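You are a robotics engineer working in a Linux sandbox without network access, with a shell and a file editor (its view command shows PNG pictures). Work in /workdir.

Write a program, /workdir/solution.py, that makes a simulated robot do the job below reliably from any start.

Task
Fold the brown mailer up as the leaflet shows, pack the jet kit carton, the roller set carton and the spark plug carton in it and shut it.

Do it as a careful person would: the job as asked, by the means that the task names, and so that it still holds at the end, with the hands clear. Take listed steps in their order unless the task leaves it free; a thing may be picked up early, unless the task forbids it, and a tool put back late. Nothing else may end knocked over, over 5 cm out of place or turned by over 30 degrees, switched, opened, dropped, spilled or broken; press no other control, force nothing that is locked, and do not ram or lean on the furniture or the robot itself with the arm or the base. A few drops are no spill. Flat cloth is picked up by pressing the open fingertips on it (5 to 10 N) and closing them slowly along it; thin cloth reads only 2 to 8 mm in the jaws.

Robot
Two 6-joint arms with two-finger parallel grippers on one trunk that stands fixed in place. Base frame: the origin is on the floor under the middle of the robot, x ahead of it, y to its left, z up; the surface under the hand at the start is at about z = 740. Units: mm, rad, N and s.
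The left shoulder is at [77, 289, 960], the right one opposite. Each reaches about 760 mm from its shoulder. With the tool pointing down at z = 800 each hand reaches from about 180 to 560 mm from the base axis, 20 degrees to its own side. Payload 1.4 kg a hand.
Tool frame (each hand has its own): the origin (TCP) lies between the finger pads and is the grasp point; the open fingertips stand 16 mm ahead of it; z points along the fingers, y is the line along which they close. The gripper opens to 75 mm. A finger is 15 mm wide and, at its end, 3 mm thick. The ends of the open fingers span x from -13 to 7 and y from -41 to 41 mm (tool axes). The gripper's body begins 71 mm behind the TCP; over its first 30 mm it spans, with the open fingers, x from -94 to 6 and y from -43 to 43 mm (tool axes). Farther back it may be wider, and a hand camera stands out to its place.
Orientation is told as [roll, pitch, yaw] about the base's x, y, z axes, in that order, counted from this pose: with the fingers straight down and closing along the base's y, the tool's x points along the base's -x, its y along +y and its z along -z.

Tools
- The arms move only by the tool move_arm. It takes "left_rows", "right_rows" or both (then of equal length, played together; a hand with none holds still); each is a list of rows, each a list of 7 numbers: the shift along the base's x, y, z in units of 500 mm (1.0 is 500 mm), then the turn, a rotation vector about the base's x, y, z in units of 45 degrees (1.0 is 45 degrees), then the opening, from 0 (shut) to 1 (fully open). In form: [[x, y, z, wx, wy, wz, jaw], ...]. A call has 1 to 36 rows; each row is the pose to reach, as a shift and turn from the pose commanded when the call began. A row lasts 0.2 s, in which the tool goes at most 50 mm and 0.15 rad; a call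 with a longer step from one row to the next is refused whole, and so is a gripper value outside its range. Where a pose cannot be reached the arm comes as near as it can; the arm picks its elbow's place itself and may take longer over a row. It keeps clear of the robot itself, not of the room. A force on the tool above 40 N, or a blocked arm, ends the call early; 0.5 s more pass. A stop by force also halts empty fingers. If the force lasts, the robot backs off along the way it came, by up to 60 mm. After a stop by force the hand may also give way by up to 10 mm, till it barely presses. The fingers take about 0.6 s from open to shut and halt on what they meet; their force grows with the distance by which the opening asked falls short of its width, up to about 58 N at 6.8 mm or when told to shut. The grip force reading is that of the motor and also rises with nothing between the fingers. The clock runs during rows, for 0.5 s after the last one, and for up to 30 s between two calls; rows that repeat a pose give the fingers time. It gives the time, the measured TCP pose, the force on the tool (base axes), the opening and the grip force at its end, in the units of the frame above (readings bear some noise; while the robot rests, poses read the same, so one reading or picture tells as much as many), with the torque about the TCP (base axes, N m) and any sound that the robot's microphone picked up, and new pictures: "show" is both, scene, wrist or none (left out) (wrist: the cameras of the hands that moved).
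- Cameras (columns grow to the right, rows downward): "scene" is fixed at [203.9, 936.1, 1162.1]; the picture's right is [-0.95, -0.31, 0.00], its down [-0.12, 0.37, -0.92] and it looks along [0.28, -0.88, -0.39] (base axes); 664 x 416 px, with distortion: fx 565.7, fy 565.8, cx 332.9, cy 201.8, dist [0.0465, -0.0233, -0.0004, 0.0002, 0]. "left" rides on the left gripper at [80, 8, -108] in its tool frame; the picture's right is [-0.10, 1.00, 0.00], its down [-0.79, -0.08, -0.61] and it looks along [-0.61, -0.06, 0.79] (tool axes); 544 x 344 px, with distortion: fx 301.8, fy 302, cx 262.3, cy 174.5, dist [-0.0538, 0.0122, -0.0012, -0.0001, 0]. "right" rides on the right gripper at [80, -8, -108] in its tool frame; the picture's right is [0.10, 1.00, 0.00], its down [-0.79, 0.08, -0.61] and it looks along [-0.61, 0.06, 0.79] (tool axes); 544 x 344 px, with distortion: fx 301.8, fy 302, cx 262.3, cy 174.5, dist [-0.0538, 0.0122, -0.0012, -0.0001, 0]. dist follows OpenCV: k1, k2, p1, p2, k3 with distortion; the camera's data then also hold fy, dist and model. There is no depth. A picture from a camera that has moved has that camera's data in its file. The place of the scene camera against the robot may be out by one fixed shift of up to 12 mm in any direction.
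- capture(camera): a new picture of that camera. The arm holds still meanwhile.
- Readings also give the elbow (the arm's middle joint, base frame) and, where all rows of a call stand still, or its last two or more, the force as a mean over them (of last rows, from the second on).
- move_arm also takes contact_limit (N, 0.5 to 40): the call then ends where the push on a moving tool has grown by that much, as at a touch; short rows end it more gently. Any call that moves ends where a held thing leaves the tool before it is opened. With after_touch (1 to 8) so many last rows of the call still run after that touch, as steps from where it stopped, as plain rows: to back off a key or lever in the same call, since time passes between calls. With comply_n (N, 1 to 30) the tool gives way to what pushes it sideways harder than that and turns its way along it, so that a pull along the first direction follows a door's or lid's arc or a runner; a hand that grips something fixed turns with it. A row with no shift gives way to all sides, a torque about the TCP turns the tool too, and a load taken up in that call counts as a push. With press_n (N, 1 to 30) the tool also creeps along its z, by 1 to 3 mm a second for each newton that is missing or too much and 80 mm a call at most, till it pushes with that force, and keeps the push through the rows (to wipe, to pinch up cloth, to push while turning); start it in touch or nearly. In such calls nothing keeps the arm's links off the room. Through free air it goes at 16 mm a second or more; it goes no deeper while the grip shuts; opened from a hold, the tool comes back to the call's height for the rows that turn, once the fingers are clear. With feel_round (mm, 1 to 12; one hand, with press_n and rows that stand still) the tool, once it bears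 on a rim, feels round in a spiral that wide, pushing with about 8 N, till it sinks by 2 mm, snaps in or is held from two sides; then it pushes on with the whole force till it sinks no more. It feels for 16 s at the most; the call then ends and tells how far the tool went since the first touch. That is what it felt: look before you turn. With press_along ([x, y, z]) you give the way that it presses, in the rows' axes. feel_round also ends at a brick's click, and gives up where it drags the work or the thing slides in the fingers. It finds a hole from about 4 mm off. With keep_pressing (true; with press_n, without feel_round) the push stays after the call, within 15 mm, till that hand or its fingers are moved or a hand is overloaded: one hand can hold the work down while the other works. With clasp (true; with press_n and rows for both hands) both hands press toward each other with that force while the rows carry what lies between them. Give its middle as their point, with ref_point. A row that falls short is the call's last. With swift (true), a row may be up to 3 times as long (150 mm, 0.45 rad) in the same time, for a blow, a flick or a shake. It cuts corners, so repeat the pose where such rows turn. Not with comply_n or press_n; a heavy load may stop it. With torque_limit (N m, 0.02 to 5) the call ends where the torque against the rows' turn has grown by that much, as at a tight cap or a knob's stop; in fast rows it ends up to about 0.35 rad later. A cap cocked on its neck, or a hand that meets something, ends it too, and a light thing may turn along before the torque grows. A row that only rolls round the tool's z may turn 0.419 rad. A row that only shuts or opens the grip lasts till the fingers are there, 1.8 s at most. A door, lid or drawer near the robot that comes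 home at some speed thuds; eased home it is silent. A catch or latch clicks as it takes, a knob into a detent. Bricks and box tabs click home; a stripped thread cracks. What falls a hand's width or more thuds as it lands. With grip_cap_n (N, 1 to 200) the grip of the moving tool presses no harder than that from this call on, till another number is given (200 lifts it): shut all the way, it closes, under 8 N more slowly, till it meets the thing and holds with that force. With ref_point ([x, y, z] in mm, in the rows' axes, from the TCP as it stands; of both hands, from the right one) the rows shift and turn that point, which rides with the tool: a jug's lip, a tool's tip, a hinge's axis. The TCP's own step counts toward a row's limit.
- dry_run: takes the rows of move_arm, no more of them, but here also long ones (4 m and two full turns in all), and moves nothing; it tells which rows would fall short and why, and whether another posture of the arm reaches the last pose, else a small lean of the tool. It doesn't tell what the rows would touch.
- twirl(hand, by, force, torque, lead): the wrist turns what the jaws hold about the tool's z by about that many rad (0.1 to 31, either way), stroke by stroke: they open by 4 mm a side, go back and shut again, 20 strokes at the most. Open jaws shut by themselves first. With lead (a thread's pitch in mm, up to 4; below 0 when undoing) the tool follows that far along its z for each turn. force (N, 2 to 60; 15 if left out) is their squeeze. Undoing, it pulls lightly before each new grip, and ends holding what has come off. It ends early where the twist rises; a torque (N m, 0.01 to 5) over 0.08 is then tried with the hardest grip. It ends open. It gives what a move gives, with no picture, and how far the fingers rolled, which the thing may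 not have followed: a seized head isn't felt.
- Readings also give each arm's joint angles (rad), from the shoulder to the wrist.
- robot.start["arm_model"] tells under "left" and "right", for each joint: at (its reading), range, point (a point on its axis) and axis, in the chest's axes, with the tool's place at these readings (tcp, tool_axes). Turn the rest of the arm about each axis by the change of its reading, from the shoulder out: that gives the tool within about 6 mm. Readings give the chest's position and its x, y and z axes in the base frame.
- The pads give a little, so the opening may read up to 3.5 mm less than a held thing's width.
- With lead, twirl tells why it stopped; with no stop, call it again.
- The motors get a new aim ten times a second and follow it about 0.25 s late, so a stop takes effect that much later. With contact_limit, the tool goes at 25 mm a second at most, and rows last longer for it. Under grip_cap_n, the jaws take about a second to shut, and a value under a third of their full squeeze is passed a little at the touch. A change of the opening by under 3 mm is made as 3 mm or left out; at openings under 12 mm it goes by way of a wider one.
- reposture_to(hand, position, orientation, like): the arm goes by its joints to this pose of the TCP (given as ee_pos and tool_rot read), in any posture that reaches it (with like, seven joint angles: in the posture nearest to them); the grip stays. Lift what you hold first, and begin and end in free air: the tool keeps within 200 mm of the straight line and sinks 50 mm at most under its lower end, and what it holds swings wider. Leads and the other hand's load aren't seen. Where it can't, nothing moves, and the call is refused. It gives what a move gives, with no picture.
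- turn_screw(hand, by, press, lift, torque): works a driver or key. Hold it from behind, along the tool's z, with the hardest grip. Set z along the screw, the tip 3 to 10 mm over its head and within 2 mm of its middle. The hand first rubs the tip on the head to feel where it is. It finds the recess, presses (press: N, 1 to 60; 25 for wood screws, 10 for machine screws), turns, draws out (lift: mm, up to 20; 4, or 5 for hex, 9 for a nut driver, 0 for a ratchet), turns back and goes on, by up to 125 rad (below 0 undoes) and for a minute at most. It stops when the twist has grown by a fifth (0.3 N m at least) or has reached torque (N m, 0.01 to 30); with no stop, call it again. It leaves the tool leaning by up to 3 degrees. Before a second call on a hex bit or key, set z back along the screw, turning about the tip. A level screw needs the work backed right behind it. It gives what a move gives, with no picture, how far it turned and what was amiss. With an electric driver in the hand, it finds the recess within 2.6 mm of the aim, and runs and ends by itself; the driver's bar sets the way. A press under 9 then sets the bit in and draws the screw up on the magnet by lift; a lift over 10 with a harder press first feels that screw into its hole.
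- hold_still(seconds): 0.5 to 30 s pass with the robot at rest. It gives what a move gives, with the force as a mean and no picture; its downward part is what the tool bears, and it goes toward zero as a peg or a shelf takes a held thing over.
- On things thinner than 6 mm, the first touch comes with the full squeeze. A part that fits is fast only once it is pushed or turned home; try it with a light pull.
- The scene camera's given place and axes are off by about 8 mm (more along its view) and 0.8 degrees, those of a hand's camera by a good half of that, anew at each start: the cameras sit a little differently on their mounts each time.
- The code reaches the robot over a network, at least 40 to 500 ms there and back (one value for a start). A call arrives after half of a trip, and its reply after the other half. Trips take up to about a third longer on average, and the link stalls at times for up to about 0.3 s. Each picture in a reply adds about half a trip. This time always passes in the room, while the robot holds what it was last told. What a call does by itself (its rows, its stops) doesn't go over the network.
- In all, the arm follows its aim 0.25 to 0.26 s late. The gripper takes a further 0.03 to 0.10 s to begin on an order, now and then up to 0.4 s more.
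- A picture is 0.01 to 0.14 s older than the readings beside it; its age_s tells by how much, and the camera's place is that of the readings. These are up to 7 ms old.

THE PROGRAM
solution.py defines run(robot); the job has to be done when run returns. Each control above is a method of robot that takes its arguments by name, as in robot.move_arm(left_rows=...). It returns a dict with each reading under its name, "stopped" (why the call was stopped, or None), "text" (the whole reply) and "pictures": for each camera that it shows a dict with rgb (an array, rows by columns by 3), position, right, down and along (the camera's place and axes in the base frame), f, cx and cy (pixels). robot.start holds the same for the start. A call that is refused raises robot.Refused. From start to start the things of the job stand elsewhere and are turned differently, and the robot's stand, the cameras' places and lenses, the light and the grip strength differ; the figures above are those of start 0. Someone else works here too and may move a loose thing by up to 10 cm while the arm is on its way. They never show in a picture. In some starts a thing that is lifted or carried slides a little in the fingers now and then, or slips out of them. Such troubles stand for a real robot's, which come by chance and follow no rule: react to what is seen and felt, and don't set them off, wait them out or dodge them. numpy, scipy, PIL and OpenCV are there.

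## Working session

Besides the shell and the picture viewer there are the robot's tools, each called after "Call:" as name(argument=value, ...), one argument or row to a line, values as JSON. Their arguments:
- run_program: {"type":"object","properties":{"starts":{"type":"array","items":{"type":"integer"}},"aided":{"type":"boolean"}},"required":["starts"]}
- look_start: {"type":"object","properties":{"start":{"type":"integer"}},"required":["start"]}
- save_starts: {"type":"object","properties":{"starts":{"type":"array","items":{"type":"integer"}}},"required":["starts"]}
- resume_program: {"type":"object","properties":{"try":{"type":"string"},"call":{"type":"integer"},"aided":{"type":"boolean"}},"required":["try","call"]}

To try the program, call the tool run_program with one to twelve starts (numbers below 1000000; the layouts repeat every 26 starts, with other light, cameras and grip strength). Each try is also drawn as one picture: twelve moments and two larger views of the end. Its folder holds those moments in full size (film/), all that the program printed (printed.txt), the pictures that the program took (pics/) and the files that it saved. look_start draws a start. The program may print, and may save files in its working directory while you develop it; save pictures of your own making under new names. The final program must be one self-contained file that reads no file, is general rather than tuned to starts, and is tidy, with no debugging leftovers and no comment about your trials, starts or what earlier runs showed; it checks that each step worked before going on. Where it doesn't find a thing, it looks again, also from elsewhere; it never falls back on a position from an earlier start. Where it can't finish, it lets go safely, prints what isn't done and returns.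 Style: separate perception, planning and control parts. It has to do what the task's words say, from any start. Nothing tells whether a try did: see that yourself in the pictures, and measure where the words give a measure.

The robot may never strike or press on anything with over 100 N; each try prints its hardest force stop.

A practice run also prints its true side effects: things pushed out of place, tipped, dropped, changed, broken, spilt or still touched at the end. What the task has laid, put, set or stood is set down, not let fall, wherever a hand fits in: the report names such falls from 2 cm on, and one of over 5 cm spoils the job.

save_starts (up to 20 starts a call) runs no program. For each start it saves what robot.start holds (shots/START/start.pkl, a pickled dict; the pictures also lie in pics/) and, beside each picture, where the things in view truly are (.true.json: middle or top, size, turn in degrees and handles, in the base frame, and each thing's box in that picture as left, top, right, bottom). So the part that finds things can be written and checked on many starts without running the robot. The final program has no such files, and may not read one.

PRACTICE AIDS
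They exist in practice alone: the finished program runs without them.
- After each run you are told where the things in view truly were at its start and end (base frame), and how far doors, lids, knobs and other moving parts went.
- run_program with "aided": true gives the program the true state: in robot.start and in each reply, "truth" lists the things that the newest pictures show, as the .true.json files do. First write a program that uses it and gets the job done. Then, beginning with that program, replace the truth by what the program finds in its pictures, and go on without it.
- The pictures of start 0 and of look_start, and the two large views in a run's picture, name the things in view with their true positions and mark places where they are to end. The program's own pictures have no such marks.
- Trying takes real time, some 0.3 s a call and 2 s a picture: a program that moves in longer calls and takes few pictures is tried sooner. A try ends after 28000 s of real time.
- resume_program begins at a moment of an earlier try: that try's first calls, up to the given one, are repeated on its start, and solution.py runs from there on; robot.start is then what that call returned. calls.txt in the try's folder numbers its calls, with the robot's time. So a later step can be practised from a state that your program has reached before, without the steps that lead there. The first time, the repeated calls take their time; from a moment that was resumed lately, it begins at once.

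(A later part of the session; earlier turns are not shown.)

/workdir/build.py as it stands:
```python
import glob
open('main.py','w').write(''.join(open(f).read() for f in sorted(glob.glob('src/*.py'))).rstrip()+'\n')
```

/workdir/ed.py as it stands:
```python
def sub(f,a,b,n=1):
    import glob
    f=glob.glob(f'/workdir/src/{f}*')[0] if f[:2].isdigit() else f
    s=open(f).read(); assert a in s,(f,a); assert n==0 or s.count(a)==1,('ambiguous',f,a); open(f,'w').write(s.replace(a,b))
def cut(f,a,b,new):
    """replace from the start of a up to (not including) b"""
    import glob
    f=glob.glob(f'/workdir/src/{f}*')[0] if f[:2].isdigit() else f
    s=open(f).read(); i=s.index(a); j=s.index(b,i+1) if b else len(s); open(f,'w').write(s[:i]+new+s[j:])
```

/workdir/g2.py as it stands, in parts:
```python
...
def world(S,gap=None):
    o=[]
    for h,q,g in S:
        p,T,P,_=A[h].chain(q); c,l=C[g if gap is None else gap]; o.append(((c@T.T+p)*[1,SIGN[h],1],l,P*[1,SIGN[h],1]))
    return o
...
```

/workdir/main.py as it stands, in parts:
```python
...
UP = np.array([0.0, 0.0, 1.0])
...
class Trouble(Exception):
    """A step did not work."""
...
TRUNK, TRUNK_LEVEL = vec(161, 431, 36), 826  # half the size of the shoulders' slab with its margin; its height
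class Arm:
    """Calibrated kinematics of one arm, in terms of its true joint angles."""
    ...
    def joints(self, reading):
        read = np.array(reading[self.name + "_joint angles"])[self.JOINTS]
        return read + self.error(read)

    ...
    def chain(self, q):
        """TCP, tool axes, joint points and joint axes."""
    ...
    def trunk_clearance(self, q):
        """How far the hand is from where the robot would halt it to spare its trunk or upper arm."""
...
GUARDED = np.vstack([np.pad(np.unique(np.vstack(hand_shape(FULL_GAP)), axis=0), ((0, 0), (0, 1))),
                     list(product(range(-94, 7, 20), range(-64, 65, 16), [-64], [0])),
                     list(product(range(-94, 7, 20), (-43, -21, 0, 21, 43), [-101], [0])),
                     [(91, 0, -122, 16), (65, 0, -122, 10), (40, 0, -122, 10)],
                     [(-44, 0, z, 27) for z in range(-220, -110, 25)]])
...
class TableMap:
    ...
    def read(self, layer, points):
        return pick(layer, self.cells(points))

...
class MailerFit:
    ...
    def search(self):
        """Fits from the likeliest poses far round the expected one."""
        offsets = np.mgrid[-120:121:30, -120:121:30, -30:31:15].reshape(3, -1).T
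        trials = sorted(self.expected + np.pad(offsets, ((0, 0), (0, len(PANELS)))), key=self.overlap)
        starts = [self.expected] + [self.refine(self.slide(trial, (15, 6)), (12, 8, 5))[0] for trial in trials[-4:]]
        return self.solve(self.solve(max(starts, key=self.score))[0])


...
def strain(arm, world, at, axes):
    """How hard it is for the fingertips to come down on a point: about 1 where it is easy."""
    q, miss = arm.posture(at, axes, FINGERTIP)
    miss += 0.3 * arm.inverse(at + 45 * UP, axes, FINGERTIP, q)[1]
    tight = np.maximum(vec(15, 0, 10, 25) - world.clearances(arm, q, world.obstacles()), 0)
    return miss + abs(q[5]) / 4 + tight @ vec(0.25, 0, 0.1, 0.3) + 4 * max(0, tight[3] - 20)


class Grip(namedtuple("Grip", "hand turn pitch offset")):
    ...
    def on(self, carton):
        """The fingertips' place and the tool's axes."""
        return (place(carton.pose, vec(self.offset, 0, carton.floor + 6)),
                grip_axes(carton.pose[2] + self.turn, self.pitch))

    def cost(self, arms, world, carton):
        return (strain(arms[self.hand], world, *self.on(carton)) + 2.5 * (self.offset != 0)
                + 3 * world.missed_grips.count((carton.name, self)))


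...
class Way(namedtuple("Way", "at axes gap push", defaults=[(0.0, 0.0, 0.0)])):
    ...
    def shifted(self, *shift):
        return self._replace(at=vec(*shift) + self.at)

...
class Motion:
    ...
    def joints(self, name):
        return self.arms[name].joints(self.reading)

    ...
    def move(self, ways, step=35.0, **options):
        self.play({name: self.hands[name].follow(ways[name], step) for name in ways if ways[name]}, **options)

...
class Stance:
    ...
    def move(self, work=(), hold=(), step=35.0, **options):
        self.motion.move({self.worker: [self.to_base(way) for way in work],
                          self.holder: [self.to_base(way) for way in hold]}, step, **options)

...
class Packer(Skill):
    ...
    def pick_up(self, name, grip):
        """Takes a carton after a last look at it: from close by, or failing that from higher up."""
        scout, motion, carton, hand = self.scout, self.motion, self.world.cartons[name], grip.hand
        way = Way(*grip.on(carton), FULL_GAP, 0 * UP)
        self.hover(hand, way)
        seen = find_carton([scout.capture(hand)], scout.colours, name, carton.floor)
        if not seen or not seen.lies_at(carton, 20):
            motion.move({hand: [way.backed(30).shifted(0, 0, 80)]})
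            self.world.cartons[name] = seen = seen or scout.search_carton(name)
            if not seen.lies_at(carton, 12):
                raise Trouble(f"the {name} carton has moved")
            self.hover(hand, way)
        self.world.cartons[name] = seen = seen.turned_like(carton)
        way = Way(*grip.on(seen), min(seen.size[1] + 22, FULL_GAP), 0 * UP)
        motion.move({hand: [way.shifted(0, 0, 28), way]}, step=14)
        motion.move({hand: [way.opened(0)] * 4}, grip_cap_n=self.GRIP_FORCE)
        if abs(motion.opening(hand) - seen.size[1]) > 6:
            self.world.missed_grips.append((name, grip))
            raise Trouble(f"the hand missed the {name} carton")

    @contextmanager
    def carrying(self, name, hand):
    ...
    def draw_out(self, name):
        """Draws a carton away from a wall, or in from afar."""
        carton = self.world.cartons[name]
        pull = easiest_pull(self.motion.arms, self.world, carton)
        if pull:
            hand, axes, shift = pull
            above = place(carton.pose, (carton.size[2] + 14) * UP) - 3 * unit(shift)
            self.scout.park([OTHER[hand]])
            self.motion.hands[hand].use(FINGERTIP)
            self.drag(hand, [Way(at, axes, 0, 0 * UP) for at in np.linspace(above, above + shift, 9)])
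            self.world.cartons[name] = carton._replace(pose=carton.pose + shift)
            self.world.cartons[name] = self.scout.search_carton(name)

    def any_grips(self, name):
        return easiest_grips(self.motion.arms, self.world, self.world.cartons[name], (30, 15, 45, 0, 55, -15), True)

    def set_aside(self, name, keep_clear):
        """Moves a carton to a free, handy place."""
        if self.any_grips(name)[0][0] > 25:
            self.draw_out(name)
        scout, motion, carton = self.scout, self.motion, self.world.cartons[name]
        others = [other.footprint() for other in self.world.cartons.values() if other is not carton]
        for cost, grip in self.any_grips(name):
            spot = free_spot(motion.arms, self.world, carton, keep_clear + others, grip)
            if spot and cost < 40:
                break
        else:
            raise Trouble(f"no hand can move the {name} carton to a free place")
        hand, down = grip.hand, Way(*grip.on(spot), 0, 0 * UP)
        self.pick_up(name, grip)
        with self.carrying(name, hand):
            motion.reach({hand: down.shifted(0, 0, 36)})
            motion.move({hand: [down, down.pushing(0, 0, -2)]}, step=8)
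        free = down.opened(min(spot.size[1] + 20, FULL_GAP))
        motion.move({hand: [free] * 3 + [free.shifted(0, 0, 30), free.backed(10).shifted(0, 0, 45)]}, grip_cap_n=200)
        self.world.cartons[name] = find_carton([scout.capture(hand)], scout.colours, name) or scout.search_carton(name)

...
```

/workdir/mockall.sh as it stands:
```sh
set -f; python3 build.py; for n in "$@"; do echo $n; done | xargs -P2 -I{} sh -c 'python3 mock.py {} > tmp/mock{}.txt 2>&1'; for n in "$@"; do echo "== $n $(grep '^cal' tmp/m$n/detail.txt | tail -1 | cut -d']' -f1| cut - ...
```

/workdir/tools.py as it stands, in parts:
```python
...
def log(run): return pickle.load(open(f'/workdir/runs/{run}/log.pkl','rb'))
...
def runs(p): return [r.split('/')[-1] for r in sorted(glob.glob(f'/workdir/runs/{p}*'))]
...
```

```bash
cd /workdir && sed -n 62,105p runs/076_start367/detail.txt | cut -c1-330 | awk '!s[substr($0,1,40)]++' | head -24; sed -n 1,12p src/20_arm.py; sed -n 92,122p src/20_arm.py; sed -n 26,50p harness.py | cut -c1-260
```

```text
# 12 pack the spark plug carton call 402 t None
 > 414 pick_up:2155 right hand out of reach, : row 2 (row 2: the arm would meet the robot's body; short by 11.0 mm and 0.0 rad)
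 > 415 pick_up:2155 right hand out of reach, : row 1 (row 1: the arm would meet the robot's body; short by 25.0 mm and 0.017 rad)
 > 416 pick_up:2155 right hand out of reach, : row 1 (row 1: the arm would meet the robot's body; short by 41.0 mm and 0.017 rad)
grip spark plug Grip(hand='right', turn=180, pitch=30, offset=np.float64(0.0)) 45.5
Trying again to pack the spark plug carton: a pose is out of reach.
 look 423 ag0.89 (372 -0 -0.3 t0) fw90 bw90 lfe90 lbe90 low90 lwt83 liw97 rfe90 rbe90 row90 rwt83 riw97
   err [-0.2 -0.3 -0.2] t0
 > 435 pick_up:2155 right hand out of reach, : row 2 (row 2: the arm would meet the robot's body; short by 10.0 mm and 0.017 rad)
 > 436 pick_up:2155 right hand out of reach, : row 1 (row 1: the arm would meet the robot's body; short by 25.0 mm and 0.017 rad)
 > 437 pick_up:2155 right hand out of reach, : row 1 (row 1: the arm would meet the robot's body; short by 42.0 mm and 0.017 rad)
 look 444 ag0.89 (372 -0 -0.2 t0) fw90 bw90 lfe90 lbe90 low90 lwt83 liw97 rfe90 rbe90 row90 rwt83 riw97
   err [-0.4 -0.4 -0.1] t0
 > 456 pick_up:2155 right hand out of reach, : row 2 (row 2: the arm would meet the robot's body; short by 10.0 mm and 0.0 rad)
 > 457 pick_up:2155 right hand out of reach, : row 1 (row 1: the arm would meet the robot's body; short by 25.0 mm and 0.0 rad)
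 > 458 pick_up:2155 right hand out of reach, : row 1 (row 1: the arm would meet the robot's body; short by 38.0 mm and 0.0 rad)
 > 459 pick_up:2156 right hand out of reach, : row 1 (row 1: the arm would meet the robot's body; short by 38.0 mm and 0.0 rad)
 > 460 pick_up:2156 right hand out of reach, : row 1 (row 1: the arm would meet the robot's body; short by 39.0 mm and 0.0 rad)
 > 461 pick_up:2156 right hand out of reach, : row 1 (row 1: the arm would meet the robot's body; short by 40.0 mm and 0.017 rad)
 look 468 ag0.89 (371 0 -0.3 t2) fw90 bw90 l2 lfe90 lbe90 low90 lwt83 liw97 rfe90 rbe90 row90 rwt83 riw97
   err [-1.7  0.2 -0.2] t2
 > 480 pick_up:2155 right hand out of reach, : row 2 (row 2: the arm would meet the robot's body; short by 8.0 mm and 0.0 rad)
 > 481 pick_up:2155 right hand out of reach, : row 1 (row 1: the arm would meet the robot's body; short by 22.0 mm and 0.0 rad)
 > 482 pick_up:2155 right hand out of reach, : row 1 (row 1: the arm would meet the robot's body; short by 35.0 mm and 0.017 rad)
# ======================================================================================================
# Models
# ======================================================================================================

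TRUNK, TRUNK_LEVEL = vec(161, 431, 36), 826  # half the size of the shoulders' slab with its margin; its height


class Arm:
    """Calibrated kinematics of one arm, in terms of its true joint angles."""

    JOINTS = [0, 1, 3, 4, 5, 6]
    STIFFNESS = vec(80, 80, 80, 10, 10, 10) * 1000  # N mm / rad
    def camera(self, q):
        position, tool = self.forward(q)
        return position + tool @ self.mount[0], tool @ self.mount[1]

    def inverse(self, target, target_axes, point, q):
        """Joints that put a tool point on the target, and the miss in mm plus degrees.

        The orientation gives way at the joints' limits, and the hand leans away where the trunk is near."""
        away = unit((target - np.clip(target, 25 - TRUNK, TRUNK - 25)) * [1, 1, 0])
        lean = 0.0
        for _ in range(5):
            q, miss = self.descend(target, rot(np.cross(UP, away) * np.radians(lean)) @ target_axes, point, q)
            lack = 5 - self.trunk_clearance(q)
            if lack < 0.5 or lean == 22:
                break
            lean = min(lean + lack / 2, 22)
        return q, miss + lean + 3 * max(lack - 0.5, 0)

    def descend(self, target, target_axes, point, q):
        low, high = self.limits()
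        q = np.clip(q, low, high)
        weight = 25.0
        for _ in range(40):
            position, tool, points, axes = self.chain(q)
            position = position + tool @ point
            error = np.r_[target - position, weight * rotvec(target_axes @ tool.T)]
            jacobian = np.vstack([np.cross(axes, position - points).T, weight * axes.T])
            for _ in range(4):
                step = np.linalg.solve(jacobian.T @ jacobian + 10 * np.eye(6), jacobian.T @ error)
                stuck = ((q <= low) & (step < 0)) | ((q >= high) & (step > 0))
                if not stuck.any():
LOG=dict(moves=[]); OPT=dict(aided=False)
def patch(cls,name):
    def deco(f):
        old=getattr(cls,name,None); setattr(cls,name,lambda *a,**k:f(old,*a,**k))
    return deco
def slim(r): return {k:v for k,v in r.items() if k not in('pictures','text','truth','arm_model')}
M.View.__getstate__=lambda s:{k:v for k,v in s.__dict__.items() if not(isinstance(v,np.ndarray) and v.size>1000)}
M.Motion.__getstate__=lambda s:{k:v for k,v in s.__dict__.items() if k not in('robot','reading')}
@patch(M.Motion,'play')
def _(old,s,plans,**k):
    try: old(s,plans,**k)
    finally: LOG['moves'].append(dict(call=s.robot.calls,at=where(),r=slim(s.reading),A={n:t['now'] for n,t in s.robot.truth.items() if 'now' in t and t['call']==s.robot.calls},things={n:t for n,t in s.robot.truth.items() if 'tilt' in t and t['call']==s.robot.
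@patch(M.Scout,'capture')
def _(old,s,cam):
    v=old(s,cam); spy=s.motion.robot; pic=dict(spy.last['pictures'][cam]); pic['rgb']=M.cv2.imencode('.png',pic['rgb'])[1]; v.call=spy.calls
    with open('views.pkl','ab') as f: pickle.dump(dict(call=spy.calls,cam=cam,pic=pic,eye=v.eye,axes=v.axes,r=slim(v.reading),truth=dict(spy.truth),tag=OPT.get('step')),f)
    return v
def true_mailer(T):
    m=M.Mailer([*T['brown mailer']['centre'][:2],M.wrap(T['brown mailer']['yaw']+90)]); m.tilt=float(T['brown mailer']['tilt']); c=T['brown mailer']['call']
    for n in M.PANELS:
        if n in T: m.angle[n]=T[n]['now']
    N=[n for n in M.PANELS if n in T and T[n]['call']>=c-3]
    def res(x):
        m.pose,m.tilt=x[:3],x[3]; F=m.frames()
        return np.concatenate([F[n][0]@M.vec(*pivot(n),1.5)+F[n][1]-T[n]['pivot'] for n in N]+[(x-x0)*[1,1,1,1]])
```

```bash
cd /workdir && grep -n "GUARDED =" -B1 -A4 src/*.py; cat > t43.py <<'E'
from tools import *
L=log('076_start367'); a=L['arms']['right']
print('offset',np.degrees(a.offset))
for m in L['moves']:
    if m['call']>400 and m['at'].startswith('pick_up:215'):
        r=m['r']; q=a.joints(r); rq=np.array(r['right_joint angles'])[Arm.JOINTS]
        p,R,pts,_=a.nominal.chain(rq); c=GUARDED[:,:3]@R.T+p
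        b=np.abs(c-TRUNK_LEVEL*UP)-TRUNK; t=np.linalg.norm(np.maximum(b,0),axis=1)+np.minimum(b.max(1),0)-GUARDED[:,3]
        k=t.argmin()
        if m['at'][-2:]!='48': print(m['call'],m['at'],np.array(r['right_ee_pos']),np.degrees(r['right_tool_rot']),'clear %.1f'%a.trunk_clearance(q),k,c[k],'%.1f'%t[k],'base',round(np.linalg.norm((c[k]-pts[0])[:2])),pts[0])
E
python3 t43.py | head -9; grep -h "meet the robot" runs/06[5-9]*/detail.txt runs/07[0-2]*/detail.txt | awk '{print $3}' | sed 's/:.*//' | sort | uniq -c
```

```text
src/20_arm.py-191-# Points and radii of what the robot keeps off its body: the hand as if fully open, its camera and its wrist.
src/20_arm.py:192:GUARDED = np.vstack([np.pad(np.unique(np.vstack(hand_shape(FULL_GAP)), axis=0), ((0, 0), (0, 1))),
src/20_arm.py-193-                     list(product(range(-94, 7, 20), range(-64, 65, 16), [-64], [0])),
src/20_arm.py-194-                     list(product(range(-94, 7, 20), (-43, -21, 0, 21, 43), [-101], [0])),
src/20_arm.py-195-                     [(91, 0, -122, 16), (65, 0, -122, 10), (40, 0, -122, 10)],
src/20_arm.py-196-                     [(-44, 0, z, 27) for z in range(-220, -110, 25)]])
offset [0.3 0.6 0.7 2.7 0.4 5.3]
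416 pick_up:2155 [ 240.  -422.2  807.3] [ -2.3 -31.2 -63.3] clear 5.1 140 [ 181.8 -294.4  864.8] 4.9 base 122 [  60.1 -300.1  919.3]
437 pick_up:2155 [ 238.5 -424.2  806.8] [ -2.7 -30.7 -63.9] clear 5.0 28 [ 165.7 -416.2  861.3] 4.7 base 157 [  60.1 -300.1  919.3]
458 pick_up:2155 [ 239.2 -421.8  806.3] [ -2.8 -30.7 -63.6] clear 5.2 140 [ 181.8 -293.3  864.7] 5.0 base 122 [  60.1 -300.1  919.3]
461 pick_up:2156 [ 237.1 -421.6  804.5] [ -3.3 -30.4 -63.4] clear 4.5 140 [ 181.2 -293.3  864.1] 4.3 base 121 [  60.1 -300.1  919.3]
482 pick_up:2155 [ 238.9 -422.   802.6] [ -3.6 -29.8 -63.4] clear 7.0 140 [ 183.7 -293.9  863.2] 6.8 base 124 [  60.1 -300.1  919.3]
486 pick_up:2156 [ 238.1 -422.6  802.2] [ -3.9 -29.7 -63.1] clear 5.9 140 [ 182.6 -294.6  863.2] 5.7 base 123 [  60.1 -300.1  919.3]
506 pick_up:2155 [ 243.3 -429.4  836.1] [ -7.7 -43.1 -60.4] clear 7.5 140 [ 184.2 -292.   862.6] 7.2 base 124 [  60.1 -300.1  919.3]
539 pick_up:2155 [ 240.3 -428.3  840.7] [ -5.2 -44.3 -62.3] clear 4.2 140 [ 180.7 -290.4  864.2] 3.8 base 121 [  60.1 -300.1  919.3]
      7 lever
     11 pick_up
      1 views_from
```

```bash
cd /workdir && cat > tmp/e.py <<'E'
from ed import *
sub('20','[(91, 0, -122, 16), (65','[(91, -12, -122, 16), (91, 12, -122, 16), (65')
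sub('85','''        motion.move({hand: [way.shifted(0, 0, 28), way]}, step=14)
''','''        self.world.missed_grips.append(grip)  # until the jaws show otherwise
        motion.move({hand: [way.shifted(0, 0, 28), way]}, step=14)
''')
sub('85','''            self.world.missed_grips.append((name, grip))
            raise Trouble(f"the hand missed the {name} carton")
''','''            raise Trouble(f"the hand missed the {name} carton")
        self.world.missed_grips.clear()
''')
sub('85','''"""Draws a carton away from a wall, or in from afar."""''','''"""Draws a carton away from where the hands cannot grip it."""''')
sub('85','''            self.world.cartons[name] = carton._replace(pose=carton.pose + shift)
''','''            self.world.missed_grips.clear()
            self.world.cartons[name] = carton._replace(pose=carton.pose + shift)
''')
sub('85','if self.any_grips(name)[0][0] > 25:','if self.any_grips(name)[0][0] > 25 or len(self.world.missed_grips) > 1:')
sub('50','''        return (strain(arms[self.hand], world, *self.on(carton)) + 2.5 * (self.offset != 0)
                + 3 * world.missed_grips.count((carton.name, self)))''','''        return (strain(arms[self.hand], world, *self.on(carton)) + 2.5 * (self.offset != 0)
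                + 3 * world.missed_grips.count(self))''')
E
PYTHONPATH=. python3 tmp/e.py; grep -n missed_grips src/*.py | cut -c1-120
SKIP='views_from' sh mockall.sh 0 3 5 10 13 23; grep '^grip' tmp/m3/detail.txt; sed -n '/^def drive/,$p' harness.py | cut -c1-240
```

```text
src/50_plan.py:10:        self.cartons, self.missed_grips = {}, []
src/50_plan.py:211:                + 3 * world.missed_grips.count(self))
src/85_pack.py:39:        self.world.missed_grips.append(grip)  # until the jaws show otherwise
src/85_pack.py:44:        self.world.missed_grips.clear()
src/85_pack.py:80:            self.world.missed_grips.clear()
src/85_pack.py:89:        if self.any_grips(name)[0][0] > 25 or len(self.world.missed_grips) > 1:
== 0 [385.   17.9   0.  g3 ALL DONE crease_front_ear:1965 arms -8 crease_front_ear:1968 arms 6
== 3 [384.8   0.    0.  g5 ALL DONE crease_front_ear:1965 arms -7 crease_front_ear:1968 arms 6
== 5 [389.7 -33.9   3.6 g5 ALL DONE crease_front_ear:1965 arms -8 crease_front_ear:1968 arms 6 crease_wing:2357 l ik -3 crease_wing:2360 l ik -3 crease_wing:2354 r ik -4
== 10 [395.3 -97.    6.6 g5 ALL DONE slide_blank:1845 arms 12 crease_front_ear:1959 l ik -10 crease_front_ear:1965 l ik -10; arms -8 crease_front_ear:1968 arms 6 turn_back_wall:1983 l ik -5 turn_back_wall:1984 l ik -3 turn_back_wall:1987 l ik -3 crease_wing:2356 l ik -11; r ik -6 crease_wing:2357 l ik -13 crease_wing:2360 l ik -13 crease_wing:2361 l ik -4 crease_wing:2354 r ik -12
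== 13 [384.8   0.   -0.  g4 ALL DONE crease_front_ear:1965 arms -7 crease_front_ear:1968 arms 6
== 23 [384.6   0.1  -0.  g6 ALL DONE crease_front_ear:1965 arms -7 crease_front_ear:1968 arms 6
grip jet kit Grip(hand='left', turn=0, pitch=30, offset=np.float64(0.0)) 45
grip jet kit Grip(hand='left', turn=0, pitch=30, offset=0) 45
grip roller set Grip(hand='right', turn=180, pitch=30, offset=0) 43
grip spark plug Grip(hand='right', turn=180, pitch=0, offset=np.float64(0.0)) 23
grip spark plug Grip(hand='right', turn=180, pitch=30, offset=0) 23
def drive(robot,aided=False,upto=99,resume=None,after=None,before=None):
    spy=Spy(robot); OPT['aided']=aided; first=0; job=None; i=0; name=''
    try:
        if resume:
            for f in glob.glob(f'/workdir/runs/{resume}*/states.pkl'):
                for st in pickle.load(open(f,'rb')):
                    if abs(st['time']-robot.start['time'])<1.5 and np.abs(np.array(st['pos'])-robot.start['left_ee_pos']).max()<1: found=st
            job=pickle.loads(found['job']); first=found['next']; spy.calls=found['call']; spy.truth={**found['truth'],**spy.truth}; job.motion.robot=spy; job.motion.reading=robot.start
        else: job=M.Job(spy)
        states=[]; OPT['job']=job
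        if before: before(job)
        for i,(name,step) in list(enumerate(job.steps()))[first:upto]:
            OPT['step']=name; say('#',i,name,'call',spy.calls,'t',spy.last.get('time')); job.attempt(name,step)
            LOG.update(arms=job.scout.arms,scene=job.scout.scene_camera,colours=job.scout.colours)
            states.append(dict(time=job.motion.reading['time'],pos=job.motion.reading['left_ee_pos'],call=spy.calls,next=i+1,truth=dict(spy.truth),job=pickle.dumps(job))); pickle.dump(states,open('states.pkl','wb'))
        if after: after(job)
        elif upto==99: job.scout.park()
        print('ALL DONE')
    except M.Trouble as e: print('TROUBLE',i,name,e); say(traceback.format_exc())
    except Exception: print('ERROR',i,name,traceback.format_exc()[-300:]); say(traceback.format_exc())
    if job: LOG.update(arms=job.scout.arms,scene=job.scout.scene_camera,colours=job.scout.colours)
    pickle.dump(LOG,open('log.pkl','wb'))
    print('t',spy.last.get('time'),'calls',spy.calls,'cpu',round(time.process_time()),'MB',resource.getrusage(0).ru_maxrss//1024)
```

```bash
cd /workdir && cat > t44.py <<'E'
from tools import *
from collections import defaultdict
new=M.GUARDED.copy(); old=new.copy(); old[(old[:,0]==91),1]=0; D=defaultdict(list)
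for r in [x for p in ('066','067','070','071') for x in runs(p)]:
    L=log(r)
    for m in L['moves']:
        for h,a in L['arms'].items():
            q=a.joints(m['r']); M.GUARDED=new; n=a.trunk_clearance(q)
            if n<5:
                M.GUARDED=old; o=a.trunk_clearance(q)
                if o-n>1: D[m['at'].split(':')[0]].append((r[9:],h[0],round(o),round(n)))
for k,v in D.items(): print(k,len(v),sorted(set(v),key=lambda x:x[3])[:7])
E
python3 t44.py
```

```text
carrying 3 [('242', 'r', 7, 0), ('164', 'r', 10, 3), ('326', 'r', 13, 3)]
views_from 4 [('205', 'l', -5, -8), ('179', 'l', 7, -2), ('283', 'l', 9, -1), ('187', 'r', 15, 4)]
pick_up 6 [('242', 'r', 9, 2), ('242', 'r', 10, 3), ('235', 'r', 8, 4), ('235', 'r', 9, 4), ('326', 'r', 15, 5), ('336', 'l', 13, 5)]
withdraw 1 [('235', 'r', 8, 4)]
```

```bash
cd /workdir && python3 build.py && python3 - <<'E'
import ast,re,collections
s=open('main.py').read(); t=ast.parse(s); W=collections.Counter(re.findall(r'[A-Za-z_]\w*',s))
names=set()
for n in ast.walk(t):
    if isinstance(n,(ast.FunctionDef,ast.ClassDef)): names.add(n.name)
    if isinstance(n,ast.Name) and isinstance(n.ctx,ast.Store): names.add(n.id)
    if isinstance(n,ast.Attribute) and isinstance(n.ctx,ast.Store): names.add(n.attr)
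    if isinstance(n,ast.alias): names.add(n.asname or n.name)
print('unused',[n for n in names if W[n]<2 and n!='run'])
print('long',[i for i,l in enumerate(s.split('\n'),1) if len(l)>120 or l!=l.rstrip()], len(s.split('\n')))
print([l.strip() for l in s.split('\n') if re.search(r'\bopen\(|pickle|truth|print\(|imwrite|TODO|\btrial|\brun \d|start \d|^import|^from',l)])
E
cp main.py tmp/v3.py; cp main.py solution.py
```

```text
unused []
long [] 2591
['import copy', 'import re', 'from collections import namedtuple', 'from contextlib import contextmanager, suppress', 'from functools import partial', 'from itertools import product', 'import cv2', 'import numpy as np', 'from scipy.optimize import least_squares', 'from scipy.spatial import ConvexHull', 'from scipy.spatial.distance import cdist', 'from scipy.spatial.transform import Rotation', 'def footprint(pose):', 'def footprint(self):', 'trials = state + np.pad(np.r_[np.eye(3), -np.eye(3)] * step * [1, 1, 0.4], ((0, 0), (0, len(PANELS))))', 'overlaps = [self.overlap(trial) for trial in trials]', 'state, best = trials[np.argmax(overlaps)], max(overlaps)', 'trials = np.tile(state, (len(angles), 1))', 'trials[:, index] = angles', 'trials = np.r_[trials, trials + np.outer(angles - state[5], np.eye(len(state))[5])]', 'return max([*trials, *shapes], key=self.score)', 'trials = sorted(self.expected + np.pad(offsets, ((0, 0), (0, len(PANELS)))), key=self.overlap)', 'starts = [self.expected] + [self.refine(self.slide(trial, (15, 6)), (12, 8, 5))[0] for trial in trials[-4:]]', 'return [footprint(pose) for pose in np.linspace(start, end, 12)] + working_area(end) + working_area(roomy_pose(end))', 'carton_corners = np.vstack([carton.footprint() for carton in cartons])', 'footprints = [carton.footprint() for carton in self.world.cartons.values()]',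 'self.world.table = TableMap(views, self.colours, footprints + [footprint(self.world.mailer.pose)])', 'others = [other.footprint() for other in self.world.cartons.values() if other is not carton]', 'self.set_aside(name, [footprint(self.world.mailer.pose)])', 'if table.read(room, world.cartons[name].footprint()).min() < 12:', 'print(f"Trying again to {name}: {trouble}.")', 'print(f"Stopped: {trouble}.  Not done: {\'; \'.join(name for name, _ in steps[done:])}.")', 'print("The mailer is folded, packed and shut.")']
```

Call:
run_program(
  starts=[367,390,392,393,394,395,399,400,403,404,411,413],
  aided=false,
)

```text
start 367: the program ran to its end; ended at 1126 s after 565 calls; force stops 0; side effects: none; picture: runs/077_start367/film.png
truly, at the start (base frame, mm): brown mailer middle [340.0, -64.0, 741.0], turned -94.0 degrees; jet kit carton middle [442.0, 251.0, 748.0], turned 175.0 degrees; brown mailer inside top [344.0, -65.0, 743.0], turned -94.0 degrees; roller set carton middle [390.0, -433.0, 749.0], turned 145.0 degrees; spark plug carton middle [246.0, -427.0, 750.0], turned -69.0 degrees; brown mailer left front ear middle [252.0, 69.0, 741.0], turned to -0.0 degrees (shut 90.0, open 0.0); brown mailer right inner wall middle [327.0, -283.0, 741.0], turned to 0.0 degrees (shut 90.0, open 0.0); brown mailer right wall top middle [329.0, -244.0, 741.0], turned to 0.0 degrees (shut 90.0, open 0.0); brown mailer left outer wall middle [349.0, 75.0, 741.0], turned to 0.0 degrees (shut 90.0, open 0.0); brown mailer front wall middle [243.0, -58.0, 741.0], turned to 0.0 degrees (shut 90.0, open 0.0); brown mailer left wall top middle [351.0, 115.0, 741.0], turned to 0.0 degrees (shut 90.0, open 0.0); brown mailer right outer wall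 middle [331.0, -204.0, 741.0], turned to 0.0 degrees (shut 90.0, open 0.0); brown mailer left inner wall middle [354.0, 154.0, 741.0], turned to 0.0 degrees (shut 90.0, open 0.0); brown mailer right back ear middle [429.0, -198.0, 741.0], turned to 0.0 degrees (shut 90.0, open 0.0); brown mailer right front ear middle [236.0, -186.0, 741.0], turned to -0.0 degrees (shut 90.0, open 0.0); brown mailer left back ear middle [445.0, 57.0, 741.0], turned to 0.0 degrees (shut 90.0, open 0.0)
truly, at the end (base frame, mm): brown mailer right wall top middle [372.0, -101.0, 815.0], turned to 80.8 degrees (shut 90.0, open 0.0); brown mailer left wall top middle [372.0, 99.0, 815.0], turned to 81.6 degrees (shut 90.0, open 0.0); brown mailer left front ear middle [338.0, 99.0, 777.0], turned to 89.6 degrees (shut 90.0, open 0.0); brown mailer right outer wall middle [372.0, -105.0, 778.0], turned to 89.7 degrees (shut 90.0, open 0.0); brown mailer left outer wall middle [372.0, 102.0, 778.0], turned to 89.7 degrees (shut 90.0, open 0.0); brown mailer right inner wall middle [372.0, -98.0, 780.0], turned to 98.6 degrees (shut 90.0, open 0.0); brown mailer left inner wall middle [372.0, 95.0, 780.0], turned to 97.8 degrees (shut 90.0, open 0.0); brown mailer left lid wing middle [373.0, 88.0, 785.0], turned to 96.8 degrees (shut 90.0, open 0.0); brown mailer right lid wing middle [373.0, -89.0, 785.0], turned to 98.7 degrees (shut 90.0, open 0.0); brown mailer lid middle [372.0, -1.0, 812.0], turned to 91.3 degrees (shut 90.0, open 0.0); brown mailer front wall middle [310.0, -1.0, 778.0], turned to 89.3 degrees (shut 90.0, open 0.0); brown mailer tuck flap middle [313.0, -1.0, 777.0], turned to 88.4 degrees (shut 90.0, open 0.0); brown mailer back wall middle [433.0, -1.0, 778.0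], turned to 90.9 degrees (shut 90.0, open 0.0)
truly, parts that move: brown mailer left front ear turns from 90 (shut) to 0 (open) degrees: -0 at the start, -27.9 to 149.7 on the way, 89.6 at the end; brown mailer right inner wall turns from 90 (shut) to 0 (open) degrees: 0 at the start, 0 to 109.9 on the way, 98.6 at the end; brown mailer right wall top turns from 90 (shut) to 0 (open) degrees: 0 at the start, 0 to 99.1 on the way, 80.8 at the end; brown mailer left outer wall turns from 90 (shut) to 0 (open) degrees: 0 at the start, 0 to 90.4 on the way, 89.7 at the end; brown mailer front wall turns from 90 (shut) to 0 (open) degrees: 0 at the start, 0 to 147.1 on the way, 89.3 at the end; brown mailer left wall top turns from 90 (shut) to 0 (open) degrees: 0 at the start, 0 to 98.8 on the way, 81.6 at the end; brown mailer right outer wall turns from 90 (shut) to 0 (open) degrees: 0 at the start, 0 to 90.4 on the way, 89.7 at the end; brown mailer left inner wall turns from 90 (shut) to 0 (open) degrees: 0 at the start, 0 to 110.1 on the way, 97.8 at the end
Trying again to pack the jet kit carton: the hand missed the jet kit carton.
Trying again to pack the jet kit carton: the jet kit carton has moved.
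Trying again to pack the spark plug carton: stopped in row 2 (right hand): the held thing left the tool; the commanded pose is now the measured one.
Trying again to pack the spark plug carton: the spark plug carton has moved.
The mailer is folded, packed and shut.

start 390: the program ran to its end; ended at 1072 s after 512 calls; force stops 0; side effects: none; picture: runs/077_start390/film.png
truly, at the start (base frame, mm): brown mailer middle [437.0, -18.0, 741.0], turned -115.0 degrees; jet kit carton middle [391.0, 440.0, 748.0], turned 58.0 degrees; brown mailer inside top [441.0, -19.0, 743.0], turned -115.0 degrees; roller set carton middle [488.0, -307.0, 749.0], turned 85.0 degrees; spark plug carton middle [394.0, -336.0, 750.0], turned -95.0 degrees; brown mailer right inner wall middle [346.0, -217.0, 741.0], turned to 0.0 degrees (shut 90.0, open 0.0); brown mailer right wall top middle [362.0, -181.0, 741.0], turned to 0.0 degrees (shut 90.0, open 0.0); brown mailer right outer wall middle [379.0, -145.0, 741.0], turned to 0.0 degrees (shut 90.0, open 0.0); brown mailer right front ear middle [296.0, -93.0, 741.0], turned to -0.0 degrees (shut 90.0, open 0.0); brown mailer right back ear middle [472.0, -174.0, 741.0], turned to 0.0 degrees (shut 90.0, open 0.0); brown mailer front wall middle [349.0, 23.0, 741.0], turned to 0.0 degrees (shut 90.0, open 0.0); brown mailer left front ear middle [403.0, 139.0, 741.0], turned to -0.0 degrees (shut 90.0, open 0.0); brown mailer right lid wing middle [564.0, -208.0, 741.0], turned to 0.0 degrees (shut 90.0, open 0.0); brown mailer back wall middle [526.0, -59.0, 741.0], turned to -0.0 degrees (shut 90.0, open 0.0); brown mailer left outer wall middle [496.0, 109.0, 741.0], turned to 0.0 degrees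 (shut 90.0, open 0.0); brown mailer left wall top middle [513.0, 146.0, 741.0], turned to 0.0 degrees (shut 90.0, open 0.0)
truly, at the end (base frame, mm): brown mailer right wall top middle [371.0, -101.0, 815.0], turned to 82.0 degrees (shut 90.0, open 0.0); brown mailer left wall top middle [373.0, 99.0, 815.0], turned to 82.3 degrees (shut 90.0, open 0.0); brown mailer right front ear middle [337.0, -101.0, 777.0], turned to 89.6 degrees (shut 90.0, open 0.0); brown mailer left front ear middle [339.0, 99.0, 777.0], turned to 89.6 degrees (shut 90.0, open 0.0); brown mailer right outer wall middle [371.0, -105.0, 778.0], turned to 89.7 degrees (shut 90.0, open 0.0); brown mailer left outer wall middle [373.0, 102.0, 778.0], turned to 89.7 degrees (shut 90.0, open 0.0); brown mailer right inner wall middle [371.0, -97.0, 779.0], turned to 97.3 degrees (shut 90.0, open 0.0); brown mailer right lid wing middle [373.0, -89.0, 785.0], turned to 97.7 degrees (shut 90.0, open 0.0); brown mailer left inner wall middle [373.0, 95.0, 779.0], turned to 97.1 degrees (shut 90.0, open 0.0); brown mailer left lid wing middle [374.0, 87.0, 785.0], turned to 97.5 degrees (shut 90.0, open 0.0); brown mailer lid middle [373.0, -1.0, 812.0], turned to 91.5 degrees (shut 90.0, open 0.0); brown mailer front wall middle [310.0, -1.0, 778.0], turned to 89.4 degrees (shut 90.0, open 0.0); brown mailer tuck flap middle [313.0, -1.0, 777.0], turned to 88.2 degrees (shut 90.0, open 0.0); brown mailer back wall middle [433.0, -1.0, 778.0], turned to 90.7 degrees (shut 90.0, open 0.0)
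truly, parts that move: brown mailer right inner wall turns from 90 (shut) to 0 (open) degrees: 0 at the start, 0 to 110 on the way, 97.3 at the end; brown mailer right wall top turns from 90 (shut) to 0 (open) degrees: 0 at the start, 0 to 99.2 on the way, 82 at the end; brown mailer right outer wall turns from 90 (shut) to 0 (open) degrees: 0 at the start, 0 to 90.4 on the way, 89.7 at the end; brown mailer right front ear turns from 90 (shut) to 0 (open) degrees: -0 at the start, -27.9 to 154.6 on the way, 89.6 at the end; brown mailer right back ear turns from 90 (shut) to 0 (open) degrees: 0 at the start, -0.4 to 164.7 on the way, 89.6 at the end; brown mailer front wall turns from 90 (shut) to 0 (open) degrees: 0 at the start, 0 to 146.9 on the way, 89.4 at the end; brown mailer left front ear turns from 90 (shut) to 0 (open) degrees: -0 at the start, -27.9 to 153.4 on the way, 89.6 at the end; brown mailer right lid wing turns from 90 (shut) to 0 (open) degrees: 0 at the start, 0 to 165.5 on the way, 97.7 at the end
The mailer is folded, packed and shut.

start 392: the program ran to its end; ended at 1345 s after 528 calls; force stops 0; side effects: none; picture: runs/077_start392/film.png
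truly, at the start (base frame, mm): brown mailer middle [306.0, 158.0, 741.0], turned -70.0 degrees; jet kit carton middle [351.0, 485.0, 748.0], turned -101.0 degrees; brown mailer inside top [309.0, 159.0, 743.0], turned -70.0 degrees; roller set carton middle [490.0, -228.0, 749.0], turned 68.0 degrees; spark plug carton middle [300.0, -173.0, 750.0], turned -156.0 degrees; brown mailer right front ear middle [259.0, 5.0, 741.0], turned to -0.0 degrees (shut 90.0, open 0.0); brown mailer left outer wall middle [257.0, 289.0, 741.0], turned to 0.0 degrees (shut 90.0, open 0.0); brown mailer left back ear middle [352.0, 311.0, 741.0], turned to 0.0 degrees (shut 90.0, open 0.0); brown mailer right wall top middle [368.0, -11.0, 741.0], turned to 0.0 degrees (shut 90.0, open 0.0); brown mailer right outer wall middle [354.0, 26.0, 741.0], turned to 0.0 degrees (shut 90.0, open 0.0); brown mailer back wall middle [398.0, 192.0, 741.0], turned to -0.0 degrees (shut 90.0, open 0.0); brown mailer right inner wall middle [381.0, -48.0, 741.0], turned to 0.0 degrees (shut 90.0, open 0.0); brown mailer left wall top middle [244.0, 327.0, 741.0], turned to 0.0 degrees (shut 90.0, open 0.0); brown mailer left front ear middle [171.0, 244.0, 741.0], turned to -0.0 degrees (shut 90.0, open 0.0); brown mailer front wall middle [214.0, 124.0, 741.0], turned to 0.0 degrees (shut 90.0, open 0.0); brown mailer left inner wall middle [230.0, 363.0, 741.0], turned to 0.0 degrees (shut 90.0, open 0.0)
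truly, at the end (base frame, mm): brown mailer middle [424.0, 89.0, 803.0], turned -106.0 degrees; brown mailer inside top [426.0, 89.0, 799.0], turned -106.0 degrees; roller set carton middle [346.0, -2.0, 749.0], turned 166.0 degrees; spark plug carton middle [454.0, 453.0, 750.0], turned -159.0 degrees; brown mailer left front ear middle [485.0, 176.0, 836.0], turned to 89.6 degrees (shut 90.0, open 0.0); brown mailer front wall middle [459.0, 79.0, 864.0], turned to 90.8 degrees (shut 90.0, open 0.0); brown mailer right front ear middle [431.0, -17.0, 836.0], turned to 89.6 degrees (shut 90.0, open 0.0); brown mailer left outer wall middle [488.0, 179.0, 803.0], turned to 89.7 degrees (shut 90.0, open 0.0); brown mailer left inner wall middle [487.0, 171.0, 803.0], turned to 98.9 degrees (shut 90.0, open 0.0); brown mailer right outer wall middle [432.0, -21.0, 803.0], turned to 89.7 degrees (shut 90.0, open 0.0); brown mailer right inner wall middle [435.0, -14.0, 803.0], turned to 97.0 degrees (shut 90.0, open 0.0); brown mailer left lid wing middle [585.0, 168.0, 742.0], turned to 0.6 degrees (shut 90.0, open 0.0); brown mailer right lid wing middle [520.0, -62.0, 742.0], turned to 1.9 degrees (shut 90.0, open 0.0); brown mailer lid middle [552.0, 53.0, 742.0], turned to 0.0 degrees (shut 90.0, open 0.0)
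truly, parts that move: brown mailer right front ear turns from 90 (shut) to 0 (open) degrees: -0 at the start, -27.6 to 149.1 on the way, 89.6 at the end; brown mailer left outer wall turns from 90 (shut) to 0 (open) degrees: 0 at the start, 0 to 90.3 on the way, 89.7 at the end; brown mailer left back ear turns from 90 (shut) to 0 (open) degrees: 0 at the start, 0 to 161.9 on the way, 89.6 at the end; brown mailer right wall top turns from 90 (shut) to 0 (open) degrees: 0 at the start, 0 to 99.3 on the way, 82.4 at the end; brown mailer right outer wall turns from 90 (shut) to 0 (open) degrees: 0 at the start, 0 to 90.4 on the way, 89.7 at the end; brown mailer back wall turns from 90 (shut) to 0 (open) degrees: -0 at the start, -0 to 90.1 on the way, 89.8 at the end; brown mailer right inner wall turns from 90 (shut) to 0 (open) degrees: 0 at the start, 0 to 110.8 on the way, 97 at the end; brown mailer left wall top turns from 90 (shut) to 0 (open) degrees: 0 at the start, -0.1 to 99.7 on the way, 80.4 at the end
Trying again to pack the roller set carton: the roller set carton has moved.
Trying again to pack the roller set carton: the mailer cannot be made out.
Trying again to pack the roller set carton: the mailer cannot be made out.
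Trying again to pack the roller set carton: the mailer cannot be made out.
Trying again to pack the roller set carton: the mailer cannot be made out.
Stopped: the roller set carton is not in the mailer.  Not done: pack the roller set carton; pack the spark plug carton; fold the tuck; fold the left wing; fold the right wing; crease the lid; shut the lid.

start 393: the program ran to its end; ended at 1115 s after 511 calls; force stops 0; side effects: none; picture: runs/077_start393/film.png
truly, at the start (base frame, mm): brown mailer middle [340.0, -64.0, 741.0], turned -94.0 degrees; jet kit carton middle [442.0, 251.0, 748.0], turned 175.0 degrees; brown mailer inside top [344.0, -65.0, 743.0], turned -94.0 degrees; roller set carton middle [390.0, -433.0, 749.0], turned 145.0 degrees; spark plug carton middle [246.0, -427.0, 750.0], turned -69.0 degrees; brown mailer left front ear middle [252.0, 69.0, 741.0], turned to -0.0 degrees (shut 90.0, open 0.0); brown mailer front wall middle [243.0, -58.0, 741.0], turned to 0.0 degrees (shut 90.0, open 0.0); brown mailer right inner wall middle [327.0, -283.0, 741.0], turned to 0.0 degrees (shut 90.0, open 0.0); brown mailer left outer wall middle [349.0, 75.0, 741.0], turned to 0.0 degrees (shut 90.0, open 0.0); brown mailer right wall top middle [329.0, -244.0, 741.0], turned to 0.0 degrees (shut 90.0, open 0.0); brown mailer left wall top middle [351.0, 115.0, 741.0], turned to 0.0 degrees (shut 90.0, open 0.0); brown mailer right outer wall middle [331.0, -204.0, 741.0], turned to 0.0 degrees (shut 90.0, open 0.0); brown mailer left inner wall middle [354.0, 154.0, 741.0], turned to 0.0 degrees (shut 90.0, open 0.0); brown mailer left back ear middle [445.0, 57.0, 741.0], turned to 0.0 degrees (shut 90.0, open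 0.0); brown mailer back wall middle [438.0, -70.0, 741.0], turned to -0.0 degrees (shut 90.0, open 0.0); brown mailer right back ear middle [429.0, -198.0, 741.0], turned to 0.0 degrees (shut 90.0, open 0.0)
truly, at the end (base frame, mm): brown mailer left wall top middle [368.0, 99.0, 815.0], turned to 81.4 degrees (shut 90.0, open 0.0); brown mailer right wall top middle [367.0, -101.0, 815.0], turned to 81.8 degrees (shut 90.0, open 0.0); brown mailer left front ear middle [334.0, 100.0, 777.0], turned to 89.6 degrees (shut 90.0, open 0.0); brown mailer left outer wall middle [368.0, 103.0, 778.0], turned to 89.7 degrees (shut 90.0, open 0.0); brown mailer right outer wall middle [367.0, -104.0, 778.0], turned to 89.7 degrees (shut 90.0, open 0.0); brown mailer left inner wall middle [368.0, 96.0, 780.0], turned to 98.0 degrees (shut 90.0, open 0.0); brown mailer right inner wall middle [367.0, -97.0, 779.0], turned to 97.6 degrees (shut 90.0, open 0.0); brown mailer left lid wing middle [369.0, 87.0, 785.0], turned to 98.2 degrees (shut 90.0, open 0.0); brown mailer right lid wing middle [368.0, -89.0, 785.0], turned to 98.6 degrees (shut 90.0, open 0.0); brown mailer lid middle [368.0, -1.0, 812.0], turned to 91.2 degrees (shut 90.0, open 0.0); brown mailer front wall middle [305.0, 0.0, 778.0], turned to 89.3 degrees (shut 90.0, open 0.0); brown mailer tuck flap middle [308.0, 0.0, 777.0], turned to 88.5 degrees (shut 90.0, open 0.0); brown mailer back wall middle [428.0, -1.0, 778.0], turned to 91.0 degrees (shut 90.0, open 0.0)
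truly, parts that move: brown mailer left front ear turns from 90 (shut) to 0 (open) degrees: -0 at the start, -27.9 to 149.8 on the way, 89.6 at the end; brown mailer front wall turns from 90 (shut) to 0 (open) degrees: 0 at the start, 0 to 147 on the way, 89.3 at the end; brown mailer right inner wall turns from 90 (shut) to 0 (open) degrees: 0 at the start, 0 to 110 on the way, 97.6 at the end; brown mailer left outer wall turns from 90 (shut) to 0 (open) degrees: 0 at the start, 0 to 90.4 on the way, 89.7 at the end; brown mailer right wall top turns from 90 (shut) to 0 (open) degrees: 0 at the start, 0 to 99.3 on the way, 81.8 at the end; brown mailer left wall top turns from 90 (shut) to 0 (open) degrees: 0 at the start, 0 to 99.7 on the way, 81.4 at the end; brown mailer right outer wall turns from 90 (shut) to 0 (open) degrees: 0 at the start, 0 to 90.3 on the way, 89.7 at the end; brown mailer left inner wall turns from 90 (shut) to 0 (open) degrees: 0 at the start, 0 to 99.4 on the way, 98 at the end
The mailer is folded, packed and shut.

start 394: the program ran to its end; ended at 1018 s after 517 calls; force stops 0; side effects: none; picture: runs/077_start394/film.png
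truly, at the start (base frame, mm): brown mailer middle [417.0, 199.0, 741.0], turned -98.0 degrees; jet kit carton middle [346.0, 499.0, 748.0], turned -97.0 degrees; brown mailer inside top [421.0, 199.0, 743.0], turned -98.0 degrees; roller set carton middle [513.0, -182.0, 749.0], turned -138.0 degrees; spark plug carton middle [356.0, -268.0, 750.0], turned 0.0 degrees; brown mailer right inner wall middle [387.0, -18.0, 741.0], turned to 0.0 degrees (shut 90.0, open 0.0); brown mailer right front ear middle [304.0, 86.0, 741.0], turned to -0.0 degrees (shut 90.0, open 0.0); brown mailer right wall top middle [392.0, 21.0, 741.0], turned to 0.0 degrees (shut 90.0, open 0.0); brown mailer front wall middle [321.0, 213.0, 741.0], turned to 0.0 degrees (shut 90.0, open 0.0); brown mailer right outer wall middle [398.0, 61.0, 741.0], turned to 0.0 degrees (shut 90.0, open 0.0); brown mailer left front ear middle [339.0, 339.0, 741.0], turned to -0.0 degrees (shut 90.0, open 0.0); brown mailer left outer wall middle [437.0, 338.0, 741.0], turned to 0.0 degrees (shut 90.0, open 0.0); brown mailer right back ear middle [495.0, 60.0, 741.0], turned to 0.0 degrees (shut 90.0, open 0.0); brown mailer left wall top middle [442.0, 377.0, 741.0], turned to 0.0 degrees (shut 90.0, open 0.0); brown mailer back wall middle [515.0, 186.0, 741.0], turned to -0.0 degrees (shut 90.0, open 0.0); brown mailer left inner wall middle [448.0, 416.0, 741.0], turned to 0.0 degrees (shut 90.0, open 0.0)
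truly, at the end (base frame, mm): brown mailer left wall top middle [370.0, 100.0, 815.0], turned to 82.1 degrees (shut 90.0, open 0.0); brown mailer right wall top middle [372.0, -101.0, 815.0], turned to 81.8 degrees (shut 90.0, open 0.0); brown mailer left front ear middle [336.0, 99.0, 777.0], turned to 89.6 degrees (shut 90.0, open 0.0); brown mailer left outer wall middle [370.0, 103.0, 778.0], turned to 89.7 degrees (shut 90.0, open 0.0); brown mailer right outer wall middle [372.0, -104.0, 778.0], turned to 89.7 degrees (shut 90.0, open 0.0); brown mailer left inner wall middle [370.0, 96.0, 779.0], turned to 97.3 degrees (shut 90.0, open 0.0); brown mailer left lid wing middle [371.0, 88.0, 785.0], turned to 97.9 degrees (shut 90.0, open 0.0); brown mailer right inner wall middle [372.0, -97.0, 780.0], turned to 97.6 degrees (shut 90.0, open 0.0); brown mailer right lid wing middle [373.0, -88.0, 785.0], turned to 99.9 degrees (shut 90.0, open 0.0); brown mailer lid middle [371.0, 0.0, 812.0], turned to 91.3 degrees (shut 90.0, open 0.0); brown mailer front wall middle [309.0, -1.0, 778.0], turned to 89.3 degrees (shut 90.0, open 0.0); brown mailer tuck flap middle [312.0, -1.0, 777.0], turned to 88.4 degrees (shut 90.0, open 0.0); brown mailer back wall middle [432.0, 0.0, 778.0], turned to 90.9 degrees (shut 90.0, open 0.0)
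truly, parts that move: brown mailer right inner wall turns from 90 (shut) to 0 (open) degrees: 0 at the start, 0 to 109.4 on the way, 97.6 at the end; brown mailer right front ear turns from 90 (shut) to 0 (open) degrees: -0 at the start, -27.9 to 149.1 on the way, 89.6 at the end; brown mailer right wall top turns from 90 (shut) to 0 (open) degrees: 0 at the start, -0.1 to 99.3 on the way, 81.8 at the end; brown mailer front wall turns from 90 (shut) to 0 (open) degrees: 0 at the start, 0 to 147.1 on the way, 89.3 at the end; brown mailer right outer wall turns from 90 (shut) to 0 (open) degrees: 0 at the start, 0 to 90.3 on the way, 89.7 at the end; brown mailer left front ear turns from 90 (shut) to 0 (open) degrees: -0 at the start, -27.9 to 149 on the way, 89.6 at the end; brown mailer left outer wall turns from 90 (shut) to 0 (open) degrees: 0 at the start, 0 to 90.3 on the way, 89.7 at the end; brown mailer right back ear turns from 90 (shut) to 0 (open) degrees: 0 at the start, -0.4 to 163.3 on the way, 89.6 at the end
The mailer is folded, packed and shut.

start 395: the program ran to its end; ended at 1194 s after 523 calls; force stops 0; side effects: none; picture: runs/077_start395/film.png
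truly, at the start (base frame, mm): brown mailer middle [421.0, -209.0, 741.0], turned -156.0 degrees; jet kit carton middle [600.0, 39.0, 748.0], turned 42.0 degrees; brown mailer inside top [423.0, -213.0, 743.0], turned -156.0 degrees; roller set carton middle [296.0, -501.0, 749.0], turned 129.0 degrees; spark plug carton middle [143.0, -460.0, 750.0], turned 156.0 degrees; brown mailer front wall middle [382.0, -120.0, 741.0], turned to 0.0 degrees (shut 90.0, open 0.0); brown mailer right front ear middle [266.0, -173.0, 741.0], turned to -0.0 degrees (shut 90.0, open 0.0); brown mailer right outer wall middle [293.0, -266.0, 741.0], turned to 0.0 degrees (shut 90.0, open 0.0); brown mailer right wall top middle [257.0, -282.0, 741.0], turned to 0.0 degrees (shut 90.0, open 0.0); brown mailer right back ear middle [344.0, -349.0, 741.0], turned to 0.0 degrees (shut 90.0, open 0.0); brown mailer right inner wall middle [221.0, -298.0, 741.0], turned to 0.0 degrees (shut 90.0, open 0.0); brown mailer left front ear middle [499.0, -69.0, 741.0], turned to -0.0 degrees (shut 90.0, open 0.0); brown mailer right lid wing middle [391.0, -436.0, 741.0], turned to 0.0 degrees (shut 90.0, open 0.0); brown mailer back wall middle [461.0, -299.0, 741.0], turned to -0.0 degrees (shut 90.0, open 0.0); brown mailer lid middle [500.0, -387.0, 741.0], turned to -0.0 degrees (shut 90.0, open 0.0); brown mailer left outer wall middle [549.0, -153.0, 741.0], turned to 0.0 degrees (shut 90.0, open 0.0)
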